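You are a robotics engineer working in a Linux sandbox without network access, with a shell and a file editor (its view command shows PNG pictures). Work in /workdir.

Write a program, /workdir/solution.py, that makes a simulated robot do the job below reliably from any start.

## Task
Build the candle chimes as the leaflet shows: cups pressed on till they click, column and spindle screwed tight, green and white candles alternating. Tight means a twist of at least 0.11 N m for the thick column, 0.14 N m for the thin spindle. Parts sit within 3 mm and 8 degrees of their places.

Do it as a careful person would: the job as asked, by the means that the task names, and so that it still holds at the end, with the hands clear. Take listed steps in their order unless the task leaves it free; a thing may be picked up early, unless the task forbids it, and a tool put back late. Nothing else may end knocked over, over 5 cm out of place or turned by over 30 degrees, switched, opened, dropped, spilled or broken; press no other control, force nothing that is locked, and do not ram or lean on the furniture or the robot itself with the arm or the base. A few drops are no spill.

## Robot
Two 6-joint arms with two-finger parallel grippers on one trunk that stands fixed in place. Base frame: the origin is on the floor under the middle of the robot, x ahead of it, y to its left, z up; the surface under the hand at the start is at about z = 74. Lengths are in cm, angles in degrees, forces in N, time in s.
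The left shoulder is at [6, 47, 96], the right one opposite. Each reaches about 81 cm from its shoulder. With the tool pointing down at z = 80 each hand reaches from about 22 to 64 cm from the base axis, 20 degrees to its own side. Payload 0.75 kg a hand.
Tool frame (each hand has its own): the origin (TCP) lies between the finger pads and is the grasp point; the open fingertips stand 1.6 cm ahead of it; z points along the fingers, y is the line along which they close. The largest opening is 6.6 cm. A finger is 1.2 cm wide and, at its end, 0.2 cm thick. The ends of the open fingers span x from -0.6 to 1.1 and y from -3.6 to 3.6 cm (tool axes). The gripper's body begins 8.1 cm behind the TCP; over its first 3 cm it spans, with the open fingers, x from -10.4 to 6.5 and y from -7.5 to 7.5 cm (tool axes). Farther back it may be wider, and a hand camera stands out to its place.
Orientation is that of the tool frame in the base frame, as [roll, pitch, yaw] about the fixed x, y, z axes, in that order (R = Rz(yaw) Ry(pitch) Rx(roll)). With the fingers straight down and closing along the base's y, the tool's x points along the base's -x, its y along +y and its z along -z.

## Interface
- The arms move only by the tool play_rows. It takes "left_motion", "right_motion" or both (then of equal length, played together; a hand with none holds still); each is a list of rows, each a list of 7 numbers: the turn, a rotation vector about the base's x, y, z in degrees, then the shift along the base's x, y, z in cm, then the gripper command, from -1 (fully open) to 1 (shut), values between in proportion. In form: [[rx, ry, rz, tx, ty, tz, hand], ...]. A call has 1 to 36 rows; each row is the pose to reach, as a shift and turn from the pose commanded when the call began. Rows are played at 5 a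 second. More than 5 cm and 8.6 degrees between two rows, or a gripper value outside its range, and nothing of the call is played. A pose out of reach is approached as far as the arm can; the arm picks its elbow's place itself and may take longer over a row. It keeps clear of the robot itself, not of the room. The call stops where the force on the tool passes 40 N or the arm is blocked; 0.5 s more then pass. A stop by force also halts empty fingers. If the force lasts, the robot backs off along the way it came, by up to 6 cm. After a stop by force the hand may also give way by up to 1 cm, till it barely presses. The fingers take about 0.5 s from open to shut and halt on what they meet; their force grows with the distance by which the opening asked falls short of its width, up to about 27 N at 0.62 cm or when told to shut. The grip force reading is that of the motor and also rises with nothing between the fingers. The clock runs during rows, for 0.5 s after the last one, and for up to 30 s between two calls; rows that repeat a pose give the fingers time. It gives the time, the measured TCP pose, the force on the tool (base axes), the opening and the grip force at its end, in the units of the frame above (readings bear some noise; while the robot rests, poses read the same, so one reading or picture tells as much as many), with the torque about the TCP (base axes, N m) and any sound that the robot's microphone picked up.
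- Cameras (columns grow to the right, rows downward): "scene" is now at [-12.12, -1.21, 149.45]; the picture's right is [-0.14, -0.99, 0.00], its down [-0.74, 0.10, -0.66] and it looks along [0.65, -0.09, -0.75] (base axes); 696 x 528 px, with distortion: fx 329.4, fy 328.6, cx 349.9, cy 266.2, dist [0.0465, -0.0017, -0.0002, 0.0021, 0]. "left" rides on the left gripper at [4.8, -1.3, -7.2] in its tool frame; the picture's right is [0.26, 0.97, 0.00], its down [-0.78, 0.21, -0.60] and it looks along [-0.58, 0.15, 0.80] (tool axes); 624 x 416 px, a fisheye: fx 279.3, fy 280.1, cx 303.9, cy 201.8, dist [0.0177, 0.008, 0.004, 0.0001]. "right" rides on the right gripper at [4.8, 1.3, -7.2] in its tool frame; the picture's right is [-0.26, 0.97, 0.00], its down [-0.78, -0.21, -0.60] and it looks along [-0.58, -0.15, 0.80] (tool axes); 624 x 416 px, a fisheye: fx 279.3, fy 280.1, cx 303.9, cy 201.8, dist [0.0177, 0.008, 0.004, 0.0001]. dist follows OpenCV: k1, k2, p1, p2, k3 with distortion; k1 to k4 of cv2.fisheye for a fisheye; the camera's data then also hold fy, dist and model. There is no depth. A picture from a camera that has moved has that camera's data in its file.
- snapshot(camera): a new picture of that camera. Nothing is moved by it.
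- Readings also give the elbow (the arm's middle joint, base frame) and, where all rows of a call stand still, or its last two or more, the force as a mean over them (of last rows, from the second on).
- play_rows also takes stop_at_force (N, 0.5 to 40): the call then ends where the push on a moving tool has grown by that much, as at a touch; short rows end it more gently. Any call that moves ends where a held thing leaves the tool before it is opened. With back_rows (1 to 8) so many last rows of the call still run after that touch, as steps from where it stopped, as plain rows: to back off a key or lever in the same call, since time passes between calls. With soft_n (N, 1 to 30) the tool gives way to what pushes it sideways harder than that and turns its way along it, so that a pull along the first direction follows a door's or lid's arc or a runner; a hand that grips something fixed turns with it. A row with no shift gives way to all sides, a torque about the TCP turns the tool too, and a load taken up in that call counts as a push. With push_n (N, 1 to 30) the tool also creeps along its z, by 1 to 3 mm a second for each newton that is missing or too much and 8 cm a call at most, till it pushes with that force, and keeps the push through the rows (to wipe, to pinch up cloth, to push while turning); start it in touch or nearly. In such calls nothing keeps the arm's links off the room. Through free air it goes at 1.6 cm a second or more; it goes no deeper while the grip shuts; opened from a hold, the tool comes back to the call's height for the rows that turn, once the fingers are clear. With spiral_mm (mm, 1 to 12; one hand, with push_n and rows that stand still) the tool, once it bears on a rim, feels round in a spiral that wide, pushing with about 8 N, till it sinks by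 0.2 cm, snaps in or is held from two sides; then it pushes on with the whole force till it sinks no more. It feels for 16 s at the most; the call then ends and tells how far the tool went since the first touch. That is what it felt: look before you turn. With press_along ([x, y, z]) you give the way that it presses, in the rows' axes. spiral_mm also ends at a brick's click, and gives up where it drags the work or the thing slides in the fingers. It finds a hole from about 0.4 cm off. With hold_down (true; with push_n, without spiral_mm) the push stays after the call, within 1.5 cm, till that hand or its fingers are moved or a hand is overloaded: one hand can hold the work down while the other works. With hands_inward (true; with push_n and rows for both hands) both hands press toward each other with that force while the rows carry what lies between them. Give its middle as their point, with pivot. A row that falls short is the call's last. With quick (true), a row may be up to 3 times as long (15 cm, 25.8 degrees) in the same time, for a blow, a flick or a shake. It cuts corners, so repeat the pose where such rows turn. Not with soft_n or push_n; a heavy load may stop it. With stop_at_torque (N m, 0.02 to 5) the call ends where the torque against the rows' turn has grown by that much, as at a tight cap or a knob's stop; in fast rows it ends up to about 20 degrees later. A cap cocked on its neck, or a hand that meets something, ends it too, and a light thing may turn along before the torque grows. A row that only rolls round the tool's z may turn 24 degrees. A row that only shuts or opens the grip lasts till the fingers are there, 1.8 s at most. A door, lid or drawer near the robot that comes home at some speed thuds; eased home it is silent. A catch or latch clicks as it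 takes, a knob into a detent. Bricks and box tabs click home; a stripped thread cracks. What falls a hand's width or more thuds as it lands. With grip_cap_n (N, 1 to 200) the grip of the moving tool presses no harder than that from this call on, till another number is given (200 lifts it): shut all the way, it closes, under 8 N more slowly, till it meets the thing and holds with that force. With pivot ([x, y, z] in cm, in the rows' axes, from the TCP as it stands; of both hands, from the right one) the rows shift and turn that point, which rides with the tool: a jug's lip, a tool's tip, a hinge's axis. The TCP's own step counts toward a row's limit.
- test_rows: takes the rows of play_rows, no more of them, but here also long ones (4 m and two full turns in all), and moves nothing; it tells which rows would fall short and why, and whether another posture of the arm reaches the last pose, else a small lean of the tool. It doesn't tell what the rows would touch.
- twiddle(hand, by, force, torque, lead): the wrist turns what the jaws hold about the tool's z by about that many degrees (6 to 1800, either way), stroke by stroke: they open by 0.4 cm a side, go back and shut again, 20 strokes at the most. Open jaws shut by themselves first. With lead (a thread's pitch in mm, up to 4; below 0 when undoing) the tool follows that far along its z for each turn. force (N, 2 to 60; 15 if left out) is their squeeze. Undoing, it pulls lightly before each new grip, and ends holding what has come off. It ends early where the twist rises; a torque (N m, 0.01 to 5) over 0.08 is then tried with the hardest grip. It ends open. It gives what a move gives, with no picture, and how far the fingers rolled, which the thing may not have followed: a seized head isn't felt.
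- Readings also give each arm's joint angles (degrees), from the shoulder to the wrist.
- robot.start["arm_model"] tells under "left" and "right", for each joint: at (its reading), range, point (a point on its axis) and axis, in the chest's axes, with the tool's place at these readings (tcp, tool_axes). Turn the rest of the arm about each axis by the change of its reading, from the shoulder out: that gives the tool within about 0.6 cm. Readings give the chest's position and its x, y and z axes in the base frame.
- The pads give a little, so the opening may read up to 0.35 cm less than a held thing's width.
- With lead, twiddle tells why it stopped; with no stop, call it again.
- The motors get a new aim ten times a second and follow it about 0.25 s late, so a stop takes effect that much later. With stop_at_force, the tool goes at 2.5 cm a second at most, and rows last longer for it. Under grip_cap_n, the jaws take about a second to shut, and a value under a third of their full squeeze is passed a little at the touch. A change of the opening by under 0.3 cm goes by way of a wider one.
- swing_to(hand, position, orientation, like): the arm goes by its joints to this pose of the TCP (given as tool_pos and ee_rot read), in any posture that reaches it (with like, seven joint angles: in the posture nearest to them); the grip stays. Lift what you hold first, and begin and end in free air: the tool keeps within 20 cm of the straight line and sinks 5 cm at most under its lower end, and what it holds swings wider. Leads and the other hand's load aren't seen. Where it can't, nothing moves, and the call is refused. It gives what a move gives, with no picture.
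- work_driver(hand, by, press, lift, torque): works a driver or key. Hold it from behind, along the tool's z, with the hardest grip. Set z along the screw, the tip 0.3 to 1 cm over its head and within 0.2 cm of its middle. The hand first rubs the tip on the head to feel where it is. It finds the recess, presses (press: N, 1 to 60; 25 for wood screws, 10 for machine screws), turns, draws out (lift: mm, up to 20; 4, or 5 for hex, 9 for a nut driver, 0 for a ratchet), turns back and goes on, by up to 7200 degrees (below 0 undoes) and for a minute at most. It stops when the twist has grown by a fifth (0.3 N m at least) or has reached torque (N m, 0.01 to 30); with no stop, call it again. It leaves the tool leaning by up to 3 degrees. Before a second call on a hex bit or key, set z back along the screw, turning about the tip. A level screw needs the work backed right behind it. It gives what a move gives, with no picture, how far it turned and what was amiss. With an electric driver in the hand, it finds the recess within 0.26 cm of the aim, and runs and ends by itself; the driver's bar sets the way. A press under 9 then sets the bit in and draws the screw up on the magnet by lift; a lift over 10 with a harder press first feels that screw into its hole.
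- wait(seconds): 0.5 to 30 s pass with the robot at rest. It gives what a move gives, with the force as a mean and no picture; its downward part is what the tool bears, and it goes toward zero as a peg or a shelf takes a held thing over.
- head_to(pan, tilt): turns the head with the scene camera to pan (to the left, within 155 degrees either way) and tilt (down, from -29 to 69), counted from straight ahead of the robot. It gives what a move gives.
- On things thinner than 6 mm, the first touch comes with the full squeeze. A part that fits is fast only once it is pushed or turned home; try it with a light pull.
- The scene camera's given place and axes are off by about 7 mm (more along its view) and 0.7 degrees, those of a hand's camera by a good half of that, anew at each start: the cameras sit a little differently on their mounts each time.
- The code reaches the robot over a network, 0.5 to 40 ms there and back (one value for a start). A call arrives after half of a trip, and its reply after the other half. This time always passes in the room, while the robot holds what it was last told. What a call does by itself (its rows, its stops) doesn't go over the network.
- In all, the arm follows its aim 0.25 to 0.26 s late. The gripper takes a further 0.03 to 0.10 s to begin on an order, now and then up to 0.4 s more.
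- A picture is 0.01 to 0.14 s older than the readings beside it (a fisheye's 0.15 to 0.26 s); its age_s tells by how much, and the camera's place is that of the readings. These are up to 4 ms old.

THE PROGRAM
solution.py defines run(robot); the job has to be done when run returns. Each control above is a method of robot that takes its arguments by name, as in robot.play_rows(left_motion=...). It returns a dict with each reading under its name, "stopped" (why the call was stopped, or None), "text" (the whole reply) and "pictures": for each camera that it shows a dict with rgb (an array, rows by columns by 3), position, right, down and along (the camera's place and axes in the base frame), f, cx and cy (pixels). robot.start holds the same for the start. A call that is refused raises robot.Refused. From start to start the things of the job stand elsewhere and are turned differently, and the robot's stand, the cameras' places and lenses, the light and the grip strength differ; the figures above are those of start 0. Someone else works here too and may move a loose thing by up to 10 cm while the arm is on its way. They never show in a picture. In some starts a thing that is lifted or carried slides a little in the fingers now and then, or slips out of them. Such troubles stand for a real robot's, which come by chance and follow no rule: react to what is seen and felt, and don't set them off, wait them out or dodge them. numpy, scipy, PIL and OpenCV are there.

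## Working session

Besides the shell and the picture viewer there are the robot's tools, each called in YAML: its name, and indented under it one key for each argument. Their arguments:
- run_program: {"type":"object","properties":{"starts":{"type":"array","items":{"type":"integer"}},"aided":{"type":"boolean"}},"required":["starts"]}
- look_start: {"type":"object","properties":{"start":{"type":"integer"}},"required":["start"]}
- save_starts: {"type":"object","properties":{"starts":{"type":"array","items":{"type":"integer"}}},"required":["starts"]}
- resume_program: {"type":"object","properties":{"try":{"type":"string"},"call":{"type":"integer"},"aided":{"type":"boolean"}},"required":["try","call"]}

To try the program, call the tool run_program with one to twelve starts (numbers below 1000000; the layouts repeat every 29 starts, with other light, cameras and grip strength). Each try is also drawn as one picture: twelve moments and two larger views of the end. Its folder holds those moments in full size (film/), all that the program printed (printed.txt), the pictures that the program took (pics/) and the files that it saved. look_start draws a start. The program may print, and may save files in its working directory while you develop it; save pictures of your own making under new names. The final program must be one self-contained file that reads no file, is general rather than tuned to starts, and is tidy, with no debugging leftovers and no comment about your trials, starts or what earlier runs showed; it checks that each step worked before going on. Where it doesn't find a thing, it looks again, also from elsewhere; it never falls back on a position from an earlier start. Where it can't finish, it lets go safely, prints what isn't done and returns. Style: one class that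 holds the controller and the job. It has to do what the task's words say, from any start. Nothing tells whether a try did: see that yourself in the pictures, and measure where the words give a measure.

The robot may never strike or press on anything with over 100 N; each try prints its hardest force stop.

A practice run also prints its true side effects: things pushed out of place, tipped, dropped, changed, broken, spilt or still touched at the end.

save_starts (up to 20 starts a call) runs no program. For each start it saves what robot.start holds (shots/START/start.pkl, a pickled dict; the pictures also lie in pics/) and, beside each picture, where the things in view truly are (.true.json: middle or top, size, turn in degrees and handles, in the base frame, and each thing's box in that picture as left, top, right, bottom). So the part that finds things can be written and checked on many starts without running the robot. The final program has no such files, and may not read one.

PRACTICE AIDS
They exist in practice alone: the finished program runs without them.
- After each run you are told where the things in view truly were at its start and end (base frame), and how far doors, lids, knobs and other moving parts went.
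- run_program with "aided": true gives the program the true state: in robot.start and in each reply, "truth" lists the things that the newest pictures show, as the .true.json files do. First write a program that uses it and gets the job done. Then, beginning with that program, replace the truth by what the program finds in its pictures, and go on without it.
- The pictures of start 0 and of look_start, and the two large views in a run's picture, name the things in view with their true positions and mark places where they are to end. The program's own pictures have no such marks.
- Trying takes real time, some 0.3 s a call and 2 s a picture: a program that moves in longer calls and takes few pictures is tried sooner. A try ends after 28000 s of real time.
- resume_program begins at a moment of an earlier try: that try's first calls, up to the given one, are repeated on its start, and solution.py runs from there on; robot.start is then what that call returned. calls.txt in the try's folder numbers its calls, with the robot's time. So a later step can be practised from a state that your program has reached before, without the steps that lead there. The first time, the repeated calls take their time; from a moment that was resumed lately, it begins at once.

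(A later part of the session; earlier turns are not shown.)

run_program:
  starts: [180,181,182,183,184,185,186,187,188,189,190,191]

```text
start 180: the program ran to its end; ended at 290 s after 135 calls; force stops 0; side effects: none; picture: runs/055_start180/film.png
truly, at the start (base frame, cm): chimes foot middle [41.1, -3.5, 75.1], turned 180.0 degrees; green chime candle middle [55.3, 25.2, 77.6], turned -88.0 degrees; white chime candle middle [55.4, 20.2, 77.6], turned -88.0 degrees; green chime candle middle [55.6, 15.2, 77.6], turned -88.0 degrees; white chime candle middle [55.7, 10.2, 77.6], turned -88.0 degrees; bell bar middle [41.6, -19.5, 76.1], turned 107.0 degrees; bell middle [60.1, -35.2, 75.3], turned 142.0 degrees; bell middle [34.5, -36.1, 75.3], turned -123.0 degrees; fan wheel middle [48.4, -54.1, 75.7], turned 22.0 degrees; clover striker middle [49.8, -26.2, 79.0], turned -73.0 degrees; clover striker middle [51.4, -32.1, 79.0], turned -73.0 degrees; candle cup middle [40.6, -31.0, 75.4], turned 169.0 degrees; candle cup middle [47.1, 15.8, 75.4], turned -36.0 degrees; candle cup middle [65.5, 9.4, 75.4], turned -61.0 degrees; candle cup middle [54.1, 0.6, 75.4], turned 71.0 degrees; thick column middle [37.5, 16.2, 77.8], turned 89.0 degrees
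truly, at the end (base frame, cm): chimes foot middle [34.6, 1.0, 75.1], turned -177.0 degrees; green chime candle middle [55.3, 25.2, 77.6], turned -88.0 degrees; white chime candle middle [55.4, 20.2, 77.6], turned -88.0 degrees; green chime candle middle [55.6, 15.2, 77.6], turned -88.0 degrees; white chime candle middle [55.7, 10.2, 77.6], turned -88.0 degrees; bell bar middle [41.6, -19.5, 76.1], turned 107.0 degrees; bell middle [60.1, -35.2, 75.3], turned 142.0 degrees; bell middle [34.5, -36.1, 75.3], turned -123.0 degrees; fan wheel middle [48.4, -54.1, 75.7], turned 22.0 degrees; clover striker middle [49.8, -26.2, 79.0], turned -73.0 degrees; clover striker middle [51.4, -32.1, 79.0], turned -73.0 degrees; candle cup middle [30.7, 4.5, 76.2], turned 158.0 degrees; candle cup middle [38.4, -2.6, 76.2], turned -47.0 degrees; candle cup middle [70.5, 9.8, 75.4], turned -53.0 degrees; candle cup middle [31.1, -2.9, 76.2], turned -136.0 degrees; thick column middle [37.5, 16.2, 77.8], turned 89.0 degrees
Trying again: cup 3 is not where it was.
Cannot go on: no hand can bring cup 3 to its seat.
Not done: cup 3, column 1, bar 1, spindle 1, bell 1, bell 2, candle 1, candle 2, candle 3, candle 4, wheel 1, striker 1, striker 2.

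start 181: the program ran to its end; ended at 1133 s after 621 calls; force stops 0; side effects: none; picture: runs/055_start181/film.png
truly, at the start (base frame, cm): chimes foot middle [37.2, 5.0, 75.1], turned -83.0 degrees; green chime candle middle [57.7, 30.4, 77.6], turned -84.0 degrees; white chime candle middle [58.2, 25.4, 77.6], turned -84.0 degrees; green chime candle middle [58.7, 20.5, 77.6], turned -84.0 degrees; white chime candle middle [59.2, 15.5, 77.6], turned -84.0 degrees; bell bar middle [59.5, 1.9, 74.9], turned 68.0 degrees; bell middle [33.6, -34.0, 75.3], turned -4.0 degrees; bell middle [52.3, -2.0, 75.3], turned -123.0 degrees; fan wheel middle [47.0, -31.3, 75.7], turned 156.0 degrees; clover striker middle [47.0, -12.0, 79.0], turned -89.0 degrees; clover striker middle [47.0, -18.1, 79.0], turned -89.0 degrees; candle cup middle [49.9, 10.7, 75.4], turned 101.0 degrees; candle cup middle [29.1, 45.0, 75.4], turned 172.0 degrees; candle cup middle [42.8, 19.5, 75.4], turned -133.0 degrees; candle cup middle [41.3, 46.9, 75.4], turned -10.0 degrees; thick column middle [34.5, 41.6, 77.8], turned 10.0 degrees
truly, at the end (base frame, cm): chimes foot middle [31.7, 2.6, 75.1], turned -83.0 degrees; green chime candle middle [35.9, -0.6, 79.2], turned 48.0 degrees; white chime candle middle [28.4, -1.5, 79.2], turned -9.0 degrees; green chime candle middle [27.6, 5.8, 79.2], turned -9.0 degrees; white chime candle middle [35.0, 6.7, 79.2], turned 142.0 degrees; bell bar middle [31.6, 2.6, 82.5], turned 99.0 degrees; bell middle [31.0, 7.0, 83.6], turned -171.0 degrees; bell middle [32.3, -1.9, 83.6], turned -68.0 degrees; fan wheel middle [31.7, 2.6, 90.3], turned -174.0 degrees; clover striker middle [38.5, 3.3, 87.8], turned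 -83.0 degrees; clover striker middle [24.9, 1.9, 87.8], turned -84.0 degrees; candle cup middle [27.6, 5.9, 76.2], turned 55.0 degrees; candle cup middle [35.8, -0.6, 76.2], turned 149.0 degrees; candle cup middle [34.9, 6.7, 76.2], turned -159.0 degrees; candle cup middle [28.4, -1.5, 76.2], turned -81.0 degrees; thick column middle [31.7, 2.6, 79.2], turned 166.0 degrees
Trying again: bar 1 is not where it was.
Trying again: bell 1 has not gone onto its seat.
The chimes are built.

start 182: the program ran to its end; ended at 1297 s after 721 calls; force stops 0; side effects: none; picture: runs/055_start182/film.png
truly, at the start (base frame, cm): chimes foot middle [43.6, -18.9, 75.1], turned -2.0 degrees; green chime candle middle [52.6, 20.0, 77.6], turned -62.0 degrees; white chime candle middle [55.0, 15.6, 77.6], turned -62.0 degrees; green chime candle middle [57.4, 11.2, 77.6], turned -62.0 degrees; white chime candle middle [59.7, 6.8, 77.6], turned -62.0 degrees; bell bar middle [35.1, -53.8, 74.9], turned -140.0 degrees; bell middle [36.7, -34.9, 75.3], turned 87.0 degrees; bell middle [29.2, -25.0, 75.3], turned 96.0 degrees; fan wheel middle [62.6, -57.7, 75.7], turned -95.0 degrees; clover striker middle [61.8, -34.9, 79.0], turned -117.0 degrees; clover striker middle [59.0, -40.3, 79.0], turned -117.0 degrees; candle cup middle [56.4, -16.0, 75.4], turned 78.0 degrees; candle cup middle [37.5, 22.4, 75.4], turned 77.0 degrees; candle cup middle [56.4, -24.1, 75.4], turned -139.0 degrees; candle cup middle [31.6, -5.5, 75.4], turned -59.0 degrees; thick column middle [39.2, -2.3, 77.8], turned 63.0 degrees
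truly, at the end (base frame, cm): chimes foot middle [34.5, 3.8, 75.1], turned -5.0 degrees; green chime candle middle [31.1, 7.8, 79.2], turned 70.0 degrees; white chime candle middle [30.5, 0.4, 79.2], turned -6.0 degrees; green chime candle middle [38.0, -0.2, 79.2], turned 175.0 degrees; white chime candle middle [38.6, 7.2, 79.2], turned 132.0 degrees; bell bar middle [34.6, 3.8, 82.5], turned 88.0 degrees; bell middle [34.5, -0.7, 83.6], turned 158.0 degrees; bell middle [34.8, 8.3, 83.6], turned 86.0 degrees; fan wheel middle [34.6, 3.8, 90.3], turned -6.0 degrees; clover striker middle [41.3, 3.1, 87.8], turned -94.0 degrees; clover striker middle [27.6, 4.4, 87.8], turned -94.0 degrees; candle cup middle [37.9, -0.2, 76.2], turned 122.0 degrees; candle cup middle [30.5, 0.4, 76.2], turned 61.0 degrees; candle cup middle [38.5, 7.1, 76.2], turned -103.0 degrees; candle cup middle [31.2, 7.8, 76.2], turned -86.0 degrees; thick column middle [34.5, 3.8, 79.2], turned 114.0 degrees
Trying again: bell 2 has left the fingers.
Trying again: bell 2 has shifted.
Trying again: bell 1 has left the fingers.
Trying again: bell 1 has shifted.
Trying again: bell 1 has shifted.
The chimes are built.

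start 183: the program ran to its end; ended at 1053 s after 600 calls; force stops 0; side effects: none; picture: runs/055_start183/film.png
truly, at the start (base frame, cm): chimes foot middle [46.4, -7.4, 75.1], turned 83.0 degrees; green chime candle middle [60.2, 29.9, 77.6], turned -122.0 degrees; white chime candle middle [57.6, 25.7, 77.6], turned -122.0 degrees; green chime candle middle [54.9, 21.4, 77.6], turned -122.0 degrees; white chime candle middle [52.3, 17.1, 77.6], turned -122.0 degrees; bell bar middle [66.4, -40.6, 74.9], turned 63.0 degrees; bell middle [59.5, -11.4, 75.3], turned 73.0 degrees; bell middle [33.4, -31.1, 75.3], turned 7.0 degrees; fan wheel middle [47.7, -44.7, 75.7], turned -123.0 degrees; clover striker middle [57.2, -20.4, 79.0], turned -99.0 degrees; clover striker middle [56.2, -26.4, 79.0], turned -99.0 degrees; candle cup middle [41.0, 35.4, 75.4], turned -4.0 degrees; candle cup middle [52.0, 6.1, 75.4], turned -31.0 degrees; candle cup middle [33.9, -4.0, 75.4], turned 159.0 degrees; candle cup middle [53.2, 39.5, 75.4], turned 25.0 degrees; thick column middle [42.9, 15.1, 77.8], turned -98.0 degrees
truly, at the end (base frame, cm): chimes foot middle [37.6, 5.4, 75.1], turned 77.0 degrees; green chime candle middle [34.8, 9.8, 79.2], turned -43.0 degrees; white chime candle middle [42.0, 8.2, 79.2], turned 47.0 degrees; green chime candle middle [40.5, 0.9, 79.2], turned -162.0 degrees; white chime candle middle [33.2, 2.5, 79.2], turned -43.0 degrees; bell bar middle [37.5, 5.3, 82.5], turned 80.0 degrees; bell middle [36.8, 0.9, 83.6], turned 154.0 degrees; bell middle [38.3, 9.7, 83.6], turned -93.0 degrees; fan wheel middle [37.6, 5.4, 90.3], turned 163.0 degrees; clover striker middle [30.9, 7.4, 87.8], turned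 -107.0 degrees; clover striker middle [44.1, 3.3, 87.8], turned -105.0 degrees; candle cup middle [42.0, 8.2, 76.2], turned -31.0 degrees; candle cup middle [40.4, 0.9, 76.2], turned -37.0 degrees; candle cup middle [33.2, 2.6, 76.2], turned 145.0 degrees; candle cup middle [34.8, 9.8, 76.2], turned -16.0 degrees; thick column middle [37.6, 5.4, 79.2], turned -29.0 degrees
Trying again: striker 1 has not gone onto its seat.
Trying again: striker 1 has not gone onto its seat.
The chimes are built.

start 184: the program ran to its end; ended at 923 s after 552 calls; force stops 0; side effects: none; picture: runs/055_start184/film.png
truly, at the start (base frame, cm): chimes foot middle [45.7, -8.5, 75.1], turned -146.0 degrees; green chime candle middle [56.0, 23.6, 77.6], turned -106.0 degrees; white chime candle middle [54.6, 18.8, 77.6], turned -106.0 degrees; green chime candle middle [53.2, 14.0, 77.6], turned -106.0 degrees; white chime candle middle [51.8, 9.2, 77.6], turned -106.0 degrees; bell bar middle [27.1, -33.1, 74.9], turned -167.0 degrees; bell middle [30.3, -16.2, 75.3], turned -97.0 degrees; bell middle [27.7, -24.4, 75.3], turned -1.0 degrees; fan wheel middle [27.4, -48.9, 75.7], turned -127.0 degrees; clover striker middle [50.3, -25.0, 79.0], turned -116.0 degrees; clover striker middle [47.6, -30.5, 79.0], turned -116.0 degrees; candle cup middle [28.6, 27.6, 75.4], turned -17.0 degrees; candle cup middle [23.6, -4.9, 75.4], turned -180.0 degrees; candle cup middle [64.5, 29.4, 75.4], turned -36.0 degrees; candle cup middle [27.8, 11.0, 75.4], turned -140.0 degrees; thick column middle [45.7, 6.1, 77.8], turned -19.0 degrees
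truly, at the end (base frame, cm): chimes foot middle [33.3, 1.1, 75.1], turned -151.0 degrees; green chime candle middle [28.2, 2.5, 79.2], turned 15.0 degrees; white chime candle middle [34.8, 6.1, 79.2], turned 74.0 degrees; green chime candle middle [38.3, -0.4, 79.2], turned 120.0 degrees; white chime candle middle [31.9, -4.0, 79.2], turned -92.0 degrees; bell bar middle [33.3, 1.0, 82.5], turned 122.0 degrees; bell middle [30.9, 4.8, 83.6], turned 55.0 degrees; bell middle [35.7, -2.8, 83.6], turned 151.0 degrees; fan wheel middle [33.3, 1.0, 90.3], turned -141.0 degrees; clover striker middle [27.9, -3.3, 87.8], turned -52.0 degrees; clover striker middle [38.6, 5.3, 87.8], turned 84.0 degrees; candle cup middle [28.3, 2.5, 76.2], turned -43.0 degrees; candle cup middle [31.9, -4.0, 76.2], turned 164.0 degrees; candle cup middle [34.7, 6.1, 76.2], turned -83.0 degrees; candle cup middle [38.3, -0.4, 76.2], turned -97.0 degrees; thick column middle [33.3, 1.1, 79.2], turned 118.0 degrees
The chimes are built.

start 185: the program ran to its end; ended at 1167 s after 681 calls; force stops 0; side effects: none; picture: runs/055_start185/film.png
truly, at the start (base frame, cm): chimes foot middle [45.1, -4.8, 75.1], turned -81.0 degrees; green chime candle middle [44.0, 36.3, 77.6], turned -73.0 degrees; white chime candle middle [45.4, 31.5, 77.6], turned -73.0 degrees; green chime candle middle [46.9, 26.7, 77.6], turned -73.0 degrees; white chime candle middle [48.3, 22.0, 77.6], turned -73.0 degrees; bell bar middle [22.1, -34.7, 74.9], turned 86.0 degrees; bell middle [30.8, 0.2, 75.3], turned -106.0 degrees; bell middle [27.8, -6.5, 75.3], turned 176.0 degrees; fan wheel middle [50.0, -43.9, 75.7], turned 14.0 degrees; clover striker middle [48.3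, -21.0, 79.0], turned -84.0 degrees; clover striker middle [48.9, -27.1, 79.0], turned -84.0 degrees; candle cup middle [30.9, 7.8, 75.4], turned -69.0 degrees; candle cup middle [38.5, 8.4, 75.4], turned 150.0 degrees; candle cup middle [60.2, 11.5, 75.4], turned 171.0 degrees; candle cup middle [30.1, 27.6, 75.4], turned -78.0 degrees; thick column middle [33.0, 15.5, 77.8], turned -146.0 degrees
truly, at the end (base frame, cm): chimes foot middle [30.9, 0.6, 75.1], turned -85.0 degrees; green chime candle middle [26.9, 3.9, 79.2], turned 95.0 degrees; white chime candle middle [34.3, 4.5, 79.2], turned 5.0 degrees; green chime candle middle [35.0, -2.9, 79.2], turned 154.0 degrees; white chime candle middle [27.5, -3.4, 79.2], turned 170.0 degrees; bell bar middle [30.9, 0.5, 82.5], turned -83.0 degrees; bell middle [30.3, 4.9, 83.6], turned 148.0 degrees; bell middle [31.4, -4.1, 83.6], turned -178.0 degrees; fan wheel middle [30.9, 0.5, 90.3], turned -172.0 degrees; clover striker middle [37.7, 1.4, 87.8], turned 99.0 degrees; clover striker middle [24.0, -0.4, 87.8], turned -82.0 degrees; candle cup middle [27.5, -3.4, 76.2], turned 73.0 degrees; candle cup middle [34.9, -2.8, 76.2], turned 162.0 degrees; candle cup middle [34.3, 4.5, 76.2], turned 146.0 degrees; candle cup middle [26.9, 3.9, 76.2], turned -166.0 degrees; thick column middle [30.9, 0.6, 79.2], turned -10.0 degrees
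Trying again: foot 1 is not where it was.
Trying again: bell 2 has not gone onto its seat.
Trying again: bell 2 has not gone onto its seat.
The chimes are built.

start 186: the program ran to its end; ended at 1015 s after 598 calls; force stops 0; side effects: none; picture: runs/055_start186/film.png
truly, at the start (base frame, cm): chimes foot middle [49.3, -10.8, 75.1], turned -78.0 degrees; green chime candle middle [57.7, 17.6, 77.6], turned -66.0 degrees; white chime candle middle [59.7, 13.0, 77.6], turned -66.0 degrees; green chime candle middle [61.7, 8.5, 77.6], turned -66.0 degrees; white chime candle middle [63.7, 3.9, 77.6], turned -66.0 degrees; bell bar middle [34.3, -23.8, 74.9], turned 172.0 degrees; bell middle [44.4, -34.9, 75.3], turned -52.0 degrees; bell middle [30.6, -31.7, 75.3], turned 153.0 degrees; fan wheel middle [50.3, -48.6, 75.7], turned -102.0 degrees; clover striker middle [61.3, -27.2, 79.0], turned -128.0 degrees; clover striker middle [57.5, -32.0, 79.0], turned -128.0 degrees; candle cup middle [29.7, -13.4, 75.4], turned -126.0 degrees; candle cup middle [49.2, 4.7, 75.4], turned -3.0 degrees; candle cup middle [44.7, 21.9, 75.4], turned 32.0 degrees; candle cup middle [60.9, 28.2, 75.4], turned -5.0 degrees; thick column middle [39.4, 11.0, 77.8], turned 132.0 degrees
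truly, at the end (base frame, cm): chimes foot middle [33.4, 3.3, 75.1], turned -75.0 degrees; green chime candle middle [28.9, 5.9, 79.2], turned 15.0 degrees; white chime candle middle [30.8, -1.3, 79.2], turned -30.0 degrees; green chime candle middle [38.0, 0.6, 79.2], turned -179.0 degrees; white chime candle middle [36.0, 7.8, 79.2], turned 179.0 degrees; bell bar middle [33.4, 3.2, 82.5], turned -72.0 degrees; bell middle [34.8, -1.1, 83.6], turned 1.0 degrees; bell middle [32.0, 7.4, 83.6], turned -159.0 degrees; fan wheel middle [33.5, 3.2, 90.3], turned 18.0 degrees; clover striker middle [40.0, 5.4, 87.8], turned -70.0 degrees; clover striker middle [27.0, 1.1, 87.8], turned -71.0 degrees; candle cup middle [30.8, -1.3, 76.2], turned -111.0 degrees; candle cup middle [37.9, 0.6, 76.2], turned -20.0 degrees; candle cup middle [28.9, 5.9, 76.2], turned 2.0 degrees; candle cup middle [36.0, 7.8, 76.2], turned -36.0 degrees; thick column middle [33.4, 3.3, 79.2], turned -99.0 degrees
Trying again: bell 1 has left the fingers.
Trying again: candle 3 has not gone onto its seat.
The chimes are built.

start 187: the program ran to its end; ended at 1077 s after 627 calls; force stops 1, the hardest at 40 N; side effects: none; picture: runs/055_start187/film.png
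truly, at the start (base frame, cm): chimes foot middle [54.2, -5.2, 75.1], turned 17.0 degrees; green chime candle middle [56.9, 31.2, 77.6], turned -93.0 degrees; white chime candle middle [56.7, 26.2, 77.6], turned -93.0 degrees; green chime candle middle [56.4, 21.2, 77.6], turned -93.0 degrees; white chime candle middle [56.2, 16.2, 77.6], turned -93.0 degrees; bell bar middle [31.0, -6.6, 74.9], turned -100.0 degrees; bell middle [58.2, -18.8, 75.3], turned 3.0 degrees; bell middle [37.4, -33.1, 75.3], turned 18.0 degrees; fan wheel middle [42.8, -49.3, 75.7], turned -102.0 degrees; clover striker middle [55.6, -29.3, 79.0], turned -102.0 degrees; clover striker middle [54.3, -35.2, 79.0], turned -102.0 degrees; candle cup middle [37.3, -11.2, 75.4], turned 127.0 degrees; candle cup middle [43.8, 13.0, 75.4], turned -81.0 degrees; candle cup middle [37.2, 27.7, 75.4], turned 138.0 degrees; candle cup middle [40.6, -4.6, 75.4], turned 91.0 degrees; thick column middle [38.4, 19.7, 77.8], turned 125.0 degrees
truly, at the end (base frame, cm): chimes foot middle [33.4, 0.6, 75.1], turned 3.0 degrees; green chime candle middle [29.5, 4.2, 79.2], turned 18.0 degrees; white chime candle middle [36.9, 4.5, 79.2], turned 49.0 degrees; green chime candle middle [37.4, -2.9, 79.2], turned 154.0 degrees; white chime candle middle [29.9, -3.3, 79.2], turned -72.0 degrees; bell bar middle [33.4, 0.7, 82.5], turned -83.0 degrees; bell middle [33.9, -3.7, 83.6], turned 52.0 degrees; bell middle [32.8, 5.2, 83.6], turned -111.0 degrees; fan wheel middle [33.3, 0.6, 90.3], turned 4.0 degrees; clover striker middle [40.3, 1.1, 87.8], turned -85.0 degrees; clover striker middle [26.4, 0.2, 87.8], turned -85.0 degrees; candle cup middle [29.9, -3.3, 76.2], turned 130.0 degrees; candle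 cup middle [37.3, -2.8, 76.2], turned -107.0 degrees; candle cup middle [29.5, 4.1, 76.2], turned 97.0 degrees; candle cup middle [36.9, 4.6, 76.2], turned 71.0 degrees; thick column middle [33.4, 0.6, 79.2], turned -134.0 degrees
Trying again: the fingers have missed cup 2.
Trying again: spindle 1 has not gone onto its seat.
The chimes are built.

start 188: the program ran to its end; ended at 985 s after 562 calls; force stops 0; side effects: none; picture: runs/055_start188/film.png
truly, at the start (base frame, cm): chimes foot middle [45.1, -2.2, 75.1], turned -164.0 degrees; green chime candle middle [60.0, 34.4, 77.6], turned -105.0 degrees; white chime candle middle [58.7, 29.6, 77.6], turned -105.0 degrees; green chime candle middle [57.4, 24.8, 77.6], turned -105.0 degrees; white chime candle middle [56.1, 19.9, 77.6], turned -105.0 degrees; bell bar middle [33.3, -26.3, 75.6], turned -154.0 degrees; bell middle [30.7, -18.5, 75.3], turned -116.0 degrees; bell middle [30.4, -7.4, 75.3], turned -126.0 degrees; fan wheel middle [63.7, -39.7, 75.7], turned -96.0 degrees; clover striker middle [54.5, -20.5, 79.0], turned -80.0 degrees; clover striker middle [55.5, -26.5, 79.0], turned -80.0 degrees; candle cup middle [37.4, 15.9, 75.4], turned 175.0 degrees; candle cup middle [58.8, -1.8, 75.4], turned -74.0 degrees; candle cup middle [40.3, 28.3, 75.4], turned 67.0 degrees; candle cup middle [30.1, 33.5, 75.4], turned -73.0 degrees; thick column middle [49.3, 33.2, 77.8], turned -109.0 degrees
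truly, at the end (base frame, cm): chimes foot middle [35.4, 4.9, 75.1], turned -160.0 degrees; green chime candle middle [30.7, 7.1, 79.2], turned 5.0 degrees; white chime candle middle [37.7, 9.7, 79.2], turned 35.0 degrees; green chime candle middle [40.2, 2.7, 79.2], turned 95.0 degrees; white chime candle middle [33.2, 0.2, 79.2], turned -85.0 degrees; bell bar middle [35.5, 4.9, 82.5], turned 111.0 degrees; bell middle [37.1, 0.8, 83.6], turned -4.0 degrees; bell middle [33.9, 9.1, 83.6], turned -120.0 degrees; fan wheel middle [35.4, 4.9, 90.3], turned 18.0 degrees; clover striker middle [41.9, 7.1, 87.8], turned -101.0 degrees; clover striker middle [28.8, 2.8, 87.8], turned -71.0 degrees; candle cup middle [33.2, 0.2, 76.2], turned 163.0 degrees; candle cup middle [40.2, 2.7, 76.2], turned -24.0 degrees; candle cup middle [30.7, 7.2, 76.2], turned 42.0 degrees; candle cup middle [37.6, 9.7, 76.2], turned -83.0 degrees; thick column middle [35.4, 4.9, 79.2], turned 11.0 degrees
Trying again: column 1 has not gone onto its seat.
The chimes are built.

start 189: the program ran to its end; ended at 963 s after 546 calls; force stops 0; side effects: none; picture: runs/055_start189/film.png
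truly, at the start (base frame, cm): chimes foot middle [50.7, -1.3, 75.1], turned -18.0 degrees; green chime candle middle [53.3, 29.9, 77.6], turned -80.0 degrees; white chime candle middle [54.2, 25.0, 77.6], turned -80.0 degrees; green chime candle middle [55.1, 20.1, 77.6], turned -80.0 degrees; white chime candle middle [56.0, 15.2, 77.6], turned -80.0 degrees; bell bar middle [45.5, -43.8, 74.9], turned -113.0 degrees; bell middle [30.4, -21.4, 75.3], turned 152.0 degrees; bell middle [55.8, -37.5, 75.3], turned -14.0 degrees; fan wheel middle [32.4, -43.5, 75.7], turned 177.0 degrees; clover striker middle [46.4, -17.1, 79.0], turned -73.0 degrees; clover striker middle [48.1, -22.9, 79.0], turned -73.0 degrees; candle cup middle [30.0, -27.8, 75.4], turned -110.0 degrees; candle cup middle [37.3, 17.5, 75.4], turned 177.0 degrees; candle cup middle [31.0, -2.8, 75.4], turned 177.0 degrees; candle cup middle [33.8, 25.5, 75.4], turned 62.0 degrees; thick column middle [37.2, 7.6, 77.8], turned -29.0 degrees
truly, at the end (base frame, cm): chimes foot middle [30.5, 1.2, 75.1], turned -25.0 degrees; green chime candle middle [25.6, -0.7, 79.2], turned 21.0 degrees; white chime candle middle [32.3, -3.8, 79.2], turned -115.0 degrees; green chime candle middle [35.5, 3.0, 79.2], turned -99.0 degrees; white chime candle middle [28.7, 6.1, 79.2], turned 170.0 degrees; bell bar middle [30.6, 1.2, 82.5], turned -21.0 degrees; bell middle [34.8, -0.4, 83.6], turned 40.0 degrees; bell middle [26.4, 2.8, 83.6], turned 39.0 degrees; fan wheel middle [30.5, 1.1, 90.3], turned -109.0 degrees; clover striker middle [28.2, -5.4, 87.8], turned -17.0 degrees; clover striker middle [32.8, 7.6, 87.8], turned 39.0 degrees; candle cup middle [32.3, -3.7, 76.2], turned -92.0 degrees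; candle cup middle [28.7, 6.1, 76.2], turned 149.0 degrees; candle cup middle [35.4, 3.0, 76.2], turned 28.0 degrees; candle cup middle [25.6, -0.6, 76.2], turned 37.0 degrees; thick column middle [30.5, 1.2, 79.2], turned 99.0 degrees
Trying again: foot 1 is not where it was.
The chimes are built.

start 190: the program ran to its end; ended at 1068 s after 604 calls; force stops 0; side effects: none; picture: runs/055_start190/film.png
truly, at the start (base frame, cm): chimes foot middle [37.7, -7.5, 75.1], turned 170.0 degrees; green chime candle middle [62.7, 21.3, 77.6], turned -91.0 degrees; white chime candle middle [62.6, 16.3, 77.6], turned -91.0 degrees; green chime candle middle [62.5, 11.3, 77.6], turned -91.0 degrees; white chime candle middle [62.4, 6.3, 77.6], turned -91.0 degrees; bell bar middle [24.3, -23.1, 74.9], turned -104.0 degrees; bell middle [62.3, -6.8, 75.3], turned 38.0 degrees; bell middle [34.0, -31.8, 75.3], turned -130.0 degrees; fan wheel middle [54.8, -52.1, 75.7], turned 128.0 degrees; clover striker middle [49.7, -29.1, 79.0], turned -58.0 degrees; clover striker middle [52.9, -34.4, 79.0], turned -58.0 degrees; candle cup middle [33.9, 7.6, 75.4], turned -13.0 degrees; candle cup middle [34.7, 19.0, 75.4], turned 56.0 degrees; candle cup middle [48.1, 25.9, 75.4], turned -26.0 degrees; candle cup middle [47.7, 11.9, 75.4], turned -54.0 degrees; thick column middle [42.9, 34.3, 77.8], turned -114.0 degrees
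truly, at the end (base frame, cm): chimes foot middle [31.3, 1.0, 75.1], turned 168.0 degrees; green chime candle middle [28.3, 5.4, 79.2], turned -55.0 degrees; white chime candle middle [35.7, 3.9, 79.2], turned 125.0 degrees; green chime candle middle [34.2, -3.4, 79.2], turned 139.0 degrees; white chime candle middle [26.9, -1.9, 79.2], turned -101.0 degrees; bell bar middle [31.3, 0.9, 82.5], turned 82.0 degrees; bell middle [32.0, 5.3, 83.6], turned 31.0 degrees; bell middle [30.6, -3.5, 83.6], turned 176.0 degrees; fan wheel middle [31.2, 1.0, 90.3], turned 170.0 degrees; clover striker middle [38.0, -0.2, 87.8], turned 82.0 degrees; clover striker middle [24.4, 2.2, 87.8], turned 78.0 degrees; candle cup middle [28.4, 5.4, 76.2], turned -9.0 degrees; candle cup middle [26.9, -1.9, 76.2], turned 58.0 degrees; candle cup middle [35.6, 3.9, 76.2], turned -58.0 degrees; candle cup middle [34.1, -3.4, 76.2], turned -82.0 degrees; thick column middle [31.3, 1.0, 79.2], turned -125.0 degrees
The chimes are built.

start 191: the program ran to its end; ended at 950 s after 551 calls; force stops 0; side effects: none; picture: runs/055_start191/film.png
truly, at the start (base frame, cm): chimes foot middle [43.4, -4.6, 75.1], turned -98.0 degrees; green chime candle middle [48.5, 33.7, 77.6], turned -112.0 degrees; white chime candle middle [46.7, 29.1, 77.6], turned -112.0 degrees; green chime candle middle [44.8, 24.5, 77.6], turned -112.0 degrees; white chime candle middle [43.0, 19.8, 77.6], turned -112.0 degrees; bell bar middle [31.1, -35.9, 74.9], turned 103.0 degrees; bell middle [45.9, -31.4, 75.3], turned -83.0 degrees; bell middle [58.1, -6.6, 75.3], turned -127.0 degrees; fan wheel middle [45.9, -51.0, 75.7], turned 174.0 degrees; clover striker middle [51.4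, -18.7, 79.0], turned -75.0 degrees; clover striker middle [52.9, -24.6, 79.0], turned -75.0 degrees; candle cup middle [26.6, -9.9, 75.4], turned 107.0 degrees; candle cup middle [57.1, 0.3, 75.4], turned -152.0 degrees; candle cup middle [24.7, 17.8, 75.4], turned 126.0 degrees; candle cup middle [33.6, 11.7, 75.4], turned 38.0 degrees; thick column middle [54.5, 35.1, 77.8], turned -167.0 degrees
truly, at the end (base frame, cm): chimes foot middle [30.8, 0.8, 75.1], turned -101.0 degrees; green chime candle middle [27.8, 5.1, 79.2], turned 49.0 degrees; white chime candle middle [35.1, 3.8, 79.2], turned 35.0 degrees; green chime candle middle [33.8, -3.5, 79.2], turned 4.0 degrees; white chime candle middle [26.5, -2.1, 79.2], turned 34.0 degrees; bell bar middle [30.8, 0.9, 82.5], turned 82.0 degrees; bell middle [31.4, 5.4, 83.6], turned 113.0 degrees; bell middle [30.2, -3.5, 83.6], turned -78.0 degrees; fan wheel middle [30.8, 0.8, 90.3], turned -4.0 degrees; clover striker middle [24.0, 1.3, 87.8], turned -96.0 degrees; clover striker middle [37.8, 0.3, 87.8], turned -94.0 degrees; candle cup middle [33.8, -3.5, 76.2], turned 85.0 degrees; candle cup middle [27.8, 5.1, 76.2], turned 43.0 degrees; candle cup middle [35.1, 3.8, 76.2], turned 122.0 degrees; candle cup middle [26.5, -2.1, 76.2], turned 40.0 degrees; thick column middle [30.8, 0.8, 79.2], turned 76.0 degrees
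Trying again: column 1 has not gone onto its seat.
The chimes are built.
```

View /workdir/runs/055_start180/film.png

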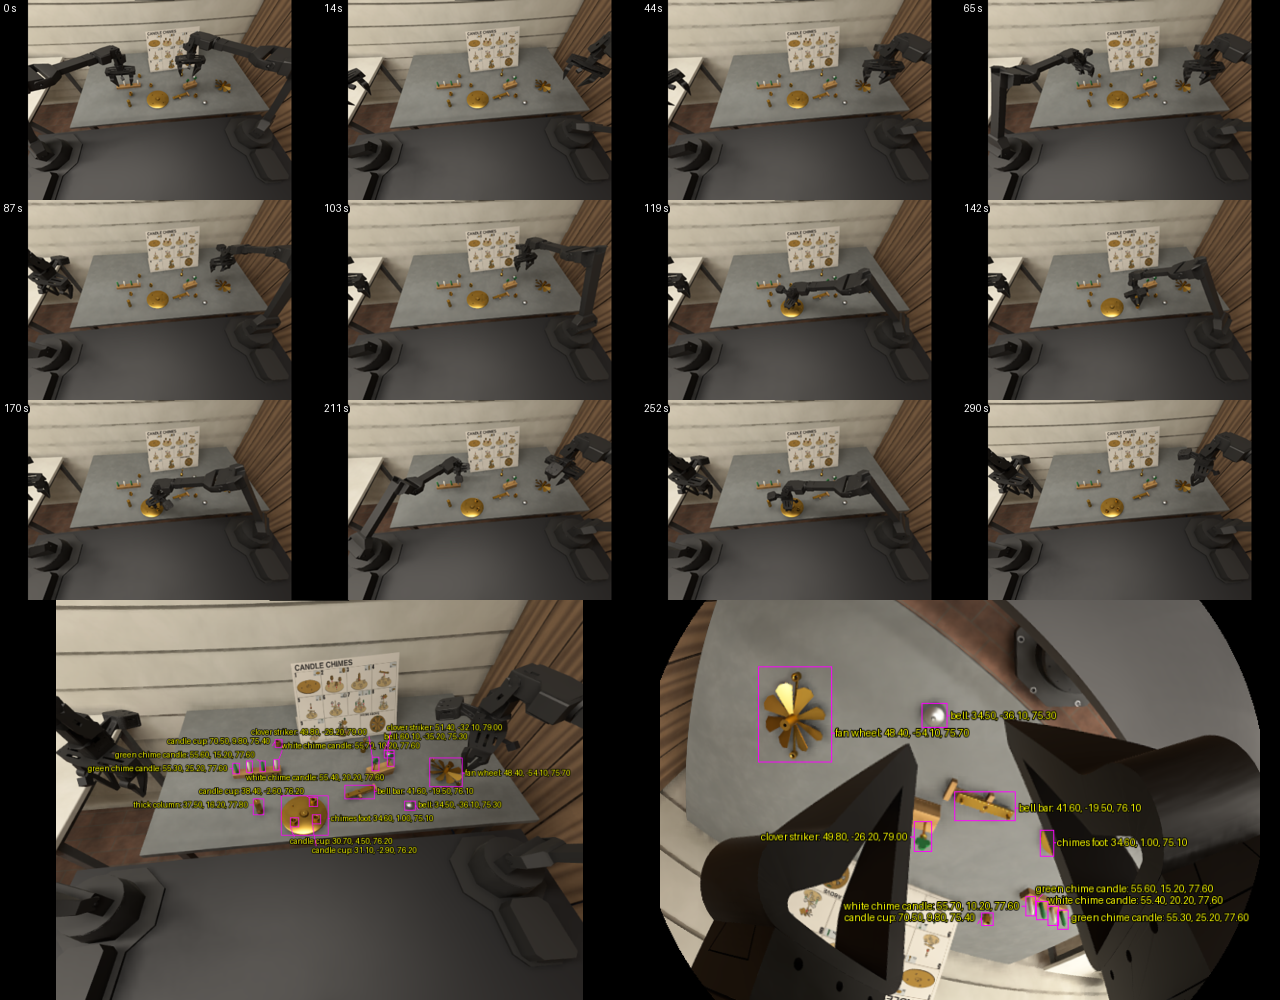

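```bash
cd /workdir; cat src/d_plan.py
```

```text
    # ---- Choosing grasps and places ----

    def obstacles(self, *but):
        """Points on all that a hand has to keep clear of."""
        plate = [(PLATE_EDGE + 0.5 - x, y, PLATE_TOP + 0.3) for x in (0, 3, 6, 9) for y in range(-60, 61)]
        bases = [carry(arm.shoulder @ spin(EZ, yaw), [6, 0, z]) for arm in self.arms
                 for yaw in range(-90, 91, 30) for z in range(-10, 7, 2)]
        things = [thing for thing in self.kit if (thing.found or self.riders(thing)) and thing not in but]
        sheets = [leaflet.corners[0] for leaflet in self.leaflets]
        return np.concatenate([plate, bases, self.cloud(*things), *sheets])

    def strain(self, arm, tool):
        """How awkward a pose is for the arm's joints; infinite if it is out of reach."""
        joints = self.joints_for(arm, tool)
        margins = np.minimum(joints - JOINT_LOW, JOINT_HIGH - joints)
        if margins.min() < 0 or np.linalg.norm((tool - arm.shoulder)[:2, 3]) < 15:
            return np.inf
        return (max(0, 66 - joints[2]) / 20) ** 2 + max(0, 1 - margins.min() / 8) + (joints[3] / 90) ** 2

    def clearance(self, arm, tool, opening, points):
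        links = link_poses(arm.side, self.joints_for(arm, tool))
        elbow, wrist = (carry(arm.shoulder, links[k][:3, 3]) for k in (2, 4))
        return min(box_distance(hand_boxes(opening), tool, points), line_distance(elbow, wrist, points) - 5)

    def effort(self, arm, tool, opening, rise, points):
        """How hard it is to come down to a pose from rise cm above it; infinite if impossible."""
        body, tips = carry(tool, BODY_CORNERS), fingertips(tool, opening)[:, 2].min()
        if (tips < TABLE - 0.2 or body[:, 2].min() < TABLE + 0.9
                or body[:, 0].max() > max(62, tool[0, 3] + 9) or body[:, 1].min() < min(-58, tool[1, 3] - 8)):
            return np.inf
        strain = max(self.strain(arm, tool), 0.5 * self.strain(arm, raised(tool, rise)))
        if strain == np.inf:
            return strain
        gap = min(self.clearance(arm, raised(tool, lift), opening, points[points[:, 2] > tips + 0.1])
                  for lift in (0, 2.5))
        return strain + (max(0, 1.4 - gap) / 0.6) ** 2 if gap > 0.15 else np.inf

    @staticmethod
    def grasps(thing, tilts=(-30, -15, 0, 10, 20, 30, 40, 47, 54), twists=(0,)):
        """All ways to hold a thing, with the tool's pose in the thing's axes."""
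        # Unless the fingers are tilted, the camera sees a slender part end-on and cannot tell its lean.
        slender = thing.kind in ("candle", "striker")
        for grip in thing.handles:
            frame = pose((grip.offset, 0, grip.height), EX * grip.roll)
            for yaw, twist, tilt in itertools.product(grip.yaws, twists, tilts):
                slant = np.radians(abs(tilt))
                rise = 0.4 * np.cos(slant) + 0.5 * np.sin(slant) + max(0, slant - 1.2)
                pinch = PINCH - 0.17 * EX * (thing.torque > 0 and tilt == 0 and not grip.penalty)
                tool = frame @ downward(EZ * rise, yaw + twist, tilt) @ pose(-pinch)
                penalty = grip.penalty + (tilt / 45) ** 2 + 0.3 * (tilt < 0)
                yield SimpleNamespace(pose=tool, width=grip.width, tilt=round(180 - lean(tool)),
                                      penalty=penalty + slender * np.clip((20 - tilt) / 14, 0, 2.5))

    def detour(self, arm, tool):
        """A small cost for bringing an arm out and for turning its wrist to a pose."""
        return 0.3 * (arm.parked > 0) + abs(self.joints_for(arm, tool)[5] - arm.aim[5]) / 900

    def picks(self, thing):
        """The possible ways to take a thing from where it is, as (effort, arm, grasp)."""
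        place, top = self.where(thing), self.cloud(thing)[:, 2].max()
        points, result = off_axis(place, self.obstacles(thing)), []
        tilts = range(-112, 113, 4) if self.is_lying(thing) else range(-41, 55, 6)
        for grasps in (self.grasps(thing), self.grasps(thing, tilts, (-5, 0, 5))):
            for grasp, arm in itertools.product(grasps, self.arms):
                tool = place @ grasp.pose
                if abs(tool[2, 1]) < (0.56 if thing.kind == "bar" else 0.35) and tool[2, 2] < -0.5:
                    effort = self.effort(arm, tool, grasp.width + 1.6, top + 4 - tool[2, 3], points)
                    effort += 2 * abs(tool[2, 1])
                    if effort < np.inf:
                        result.append((effort + grasp.penalty + self.detour(arm, tool), arm, grasp))
            result.sort(key=lambda way: way[0])
            if result and result[0][0] < 3:
                break
        return result

    def best_turn(self, arm, grasp, seat, points, memory):
        """The least effort of bringing a thing onto a seat, and the turn about the seat for it."""
        place, options = self.where(seat), []
        points = off_axis(place, points)
        for turn, penalty in seat.turns.items():
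            tool = place @ spin(EZ, turn) @ grasp.pose
            key = (arm.side, grasp.width, *np.round(tool[:3].ravel(), 2))
            if key not in memory:
                memory[key] = self.effort(arm, tool, grasp.width + 0.9, seat.entry + 2, points)
                if memory[key] < np.inf:
                    memory[key] += self.detour(arm, tool)
            options.append((memory[key] + penalty, turn))
        return min(options)

    @staticmethod
    def is_firm(thing, grasp, seat):
        """A grip on a thin pin will do for moving a part over the table, but not for mounting it."""
        return not seat.final or grasp.width > 0.75 * thing.handles[0].width

    def best_way(self, thing, picks, seat):
        """The best of these picks for bringing a thing onto a seat, as (effort, arm, grasp)."""
        points, memory, best = self.obstacles(thing), {}, (np.inf, None, None)
        for effort, arm, grasp in picks:
            effort += (grasp.tilt / 35) ** 2
            if grasp.tilt <= seat.tilt and effort < best[0] and self.is_firm(thing, grasp, seat):
                effort += 1.5 * self.best_turn(arm, grasp, seat, points, memory)[0]
                if effort < best[0]:
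                    best = (effort, arm, grasp)
        return best

    def table_seats(self, thing, arms, next_arm):
        """Free places on the table, with penalties, where these arms may leave a thing for the next."""
        points = self.cloud(*[item for item in self.things if item is not thing])[:, :2]
        radius, foot, options = thing.shape.bounds[1, 0], self.where(self.foot)[:3, 3], []
        work_place = foot if self.work_place is None else self.work_place
        for x in np.arange(max(27, self.table[0, 0] + 2 + radius), 54, 2):
            for y in range(-44, 41, 2):
                spot = np.array([x, y, TABLE])
                gap = min(np.linalg.norm(points - spot[:2], axis=1).min(),
                          line_distance(foot, work_place, spot[None]) - FOOT_RADIUS - 0.5) - radius
                if gap > 2:
                    first = min(self.span(arm, spot) for arm in arms)
                    options.append(((max(0, first - 56) / 7) ** 2 + (max(0, 6 - gap) / 3) ** 2
                                    + (max(0, self.span(next_arm, spot) - 48 - thing.tilt / 6) / 4) ** 2
                                    + np.linalg.norm(spot - self.middle(thing)) / 40, spot))
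        chosen = []
        for penalty, spot in sorted(options, key=lambda option: option[0]):
            if len(chosen) < 6 and all(np.linalg.norm(spot - other) > 3.9 and penalty < least + 6
                                       for least, other in chosen):
                chosen.append((penalty, spot))
        return [(penalty, self.new_seat(thing.kind, None, spot)) for penalty, spot in chosen]

    def sockets(self, thing):
        """The free sockets for a part in its holder."""
        seats = [self.new_seat(thing.kind, holder, (x, 0, 0.5)) for holder in self.things
                 if thing.kind in holder.holds for x in holder.holds[1]]
        others = [item for item in self.things if item.kind == thing.kind]
        return [seat for seat in seats
                if all(np.linalg.norm(self.offset(item, seat)[:3, 3]) > 1 for item in others)]

    def resting_seats(self, thing, arms, next_arm):
        """Places, with penalties, where a thing can be left standing."""
        if thing.kind == "striker":
            return [(0, seat) for seat in self.sockets(thing)]
        return self.table_seats(thing, arms, next_arm)

    def laying_pose(self, arm, thing):
        """Where to let go of a thing so that it falls upright, or else lies where it can be set up.

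        That is easiest with its top pointing 60 degrees past the arm, on either side.
        """
        points, rolls, options = self.obstacles(thing), stable_rolls(thing.shape), []
        steady = 0.8 * heading((thing.shape.cloud[:, 2].mean(), thing.shape.bounds[1, 1]))
        axis = EX if abs(thing.local[1, 2]) > 0.7 else EY
        seats = enumerate(seat for _, seat in self.table_seats(thing, [arm], arm))
        for (rank, seat), turn, tilt in itertools.product(seats, range(0, 360, 30), range(-56, 57, 4)):
            away = unit((seat.local - arm.shoulder)[:2, 3])
            tool = downward(np.zeros(3), heading(away) + turn * (-1) ** thing.relays) @ spin(axis, tilt)
            place = tool @ thing.local
            falls = lean(place) > steady or thing.kind == "striker"
            roll = min(rolls[1:], key=lambda roll: abs(roll - lean(place))) if falls else 0
            if not falls or turn % 180 == 60:
                lowest = min(lowest_point(thing.shape, place), fingertips(tool, 3)[:, 2].min())
                tool = seat.local @ pose([*-carry(place, thing.shape.middle)[:2], 0.1 - lowest]) @ tool
                cost = abs(roll - lean(place)) / 5 + rank / 4
                cost += falls * (6 + roll / 20 + 3 * place[:2, 2] @ away)
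                options.append((cost + self.effort(arm, tool, self.opening(arm) + 1.6, 4, points), tool))
        cost, tool = min(options, key=lambda option: option[0], default=(np.inf, None))
        if cost == np.inf:
            raise LookupError(f"there is no place to put {thing.name} down")
        return tool

    @staticmethod
    def span(arm, point):
        return np.linalg.norm(point[:2] - arm.shoulder[:2, 3])

    def in_the_way(self, spot):
        """The things that the foot would meet if it slid to a spot."""
        start = self.where(self.foot)[:2, 3]
        start = start + 2.5 * unit(spot[:2] - start)
        return [thing for thing in self.things if thing is not self.foot and thing.parent is None
                and line_distance(start, spot[:2], self.cloud(thing)[:, :2])
                < FOOT_RADIUS + (1.5 if thing.entry else 0.7)]

    def choose_work_place(self):
        """Where both arms reach the foot best, without too much clearing of its way there."""
        def stretch(spot):
            left, right = (self.span(arm, spot) for arm in self.arms)
            return ((max(0, min(left, right) - 52.5) / 1.6) ** 2 + (max(0, left - 52) / 3.5) ** 2
                    + (max(0, right - 54) / 4.5) ** 2)

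        def trouble(spot):
            clearing = sum(0.7 if thing.entry else np.inf for thing in self.in_the_way(spot))
            return 0.8 + clearing + np.linalg.norm(spot - here) / 40

        here = self.where(self.foot)[:3, 3]
        nearest = max(30.5, self.table[0, 0] + FOOT_RADIUS - 0.5)
        spots = [np.array([x, y, TABLE])
                 for x in np.arange(nearest, 48, 1.5) for y in np.arange(-18, 19, 1.5)]
        options = [(stretch(here) + max(0, 29 - here[0]), here)]
        options += [(stretch(spot) + trouble(spot), spot) for spot in spots]
        return min(options, key=lambda option: option[0])[1]
```

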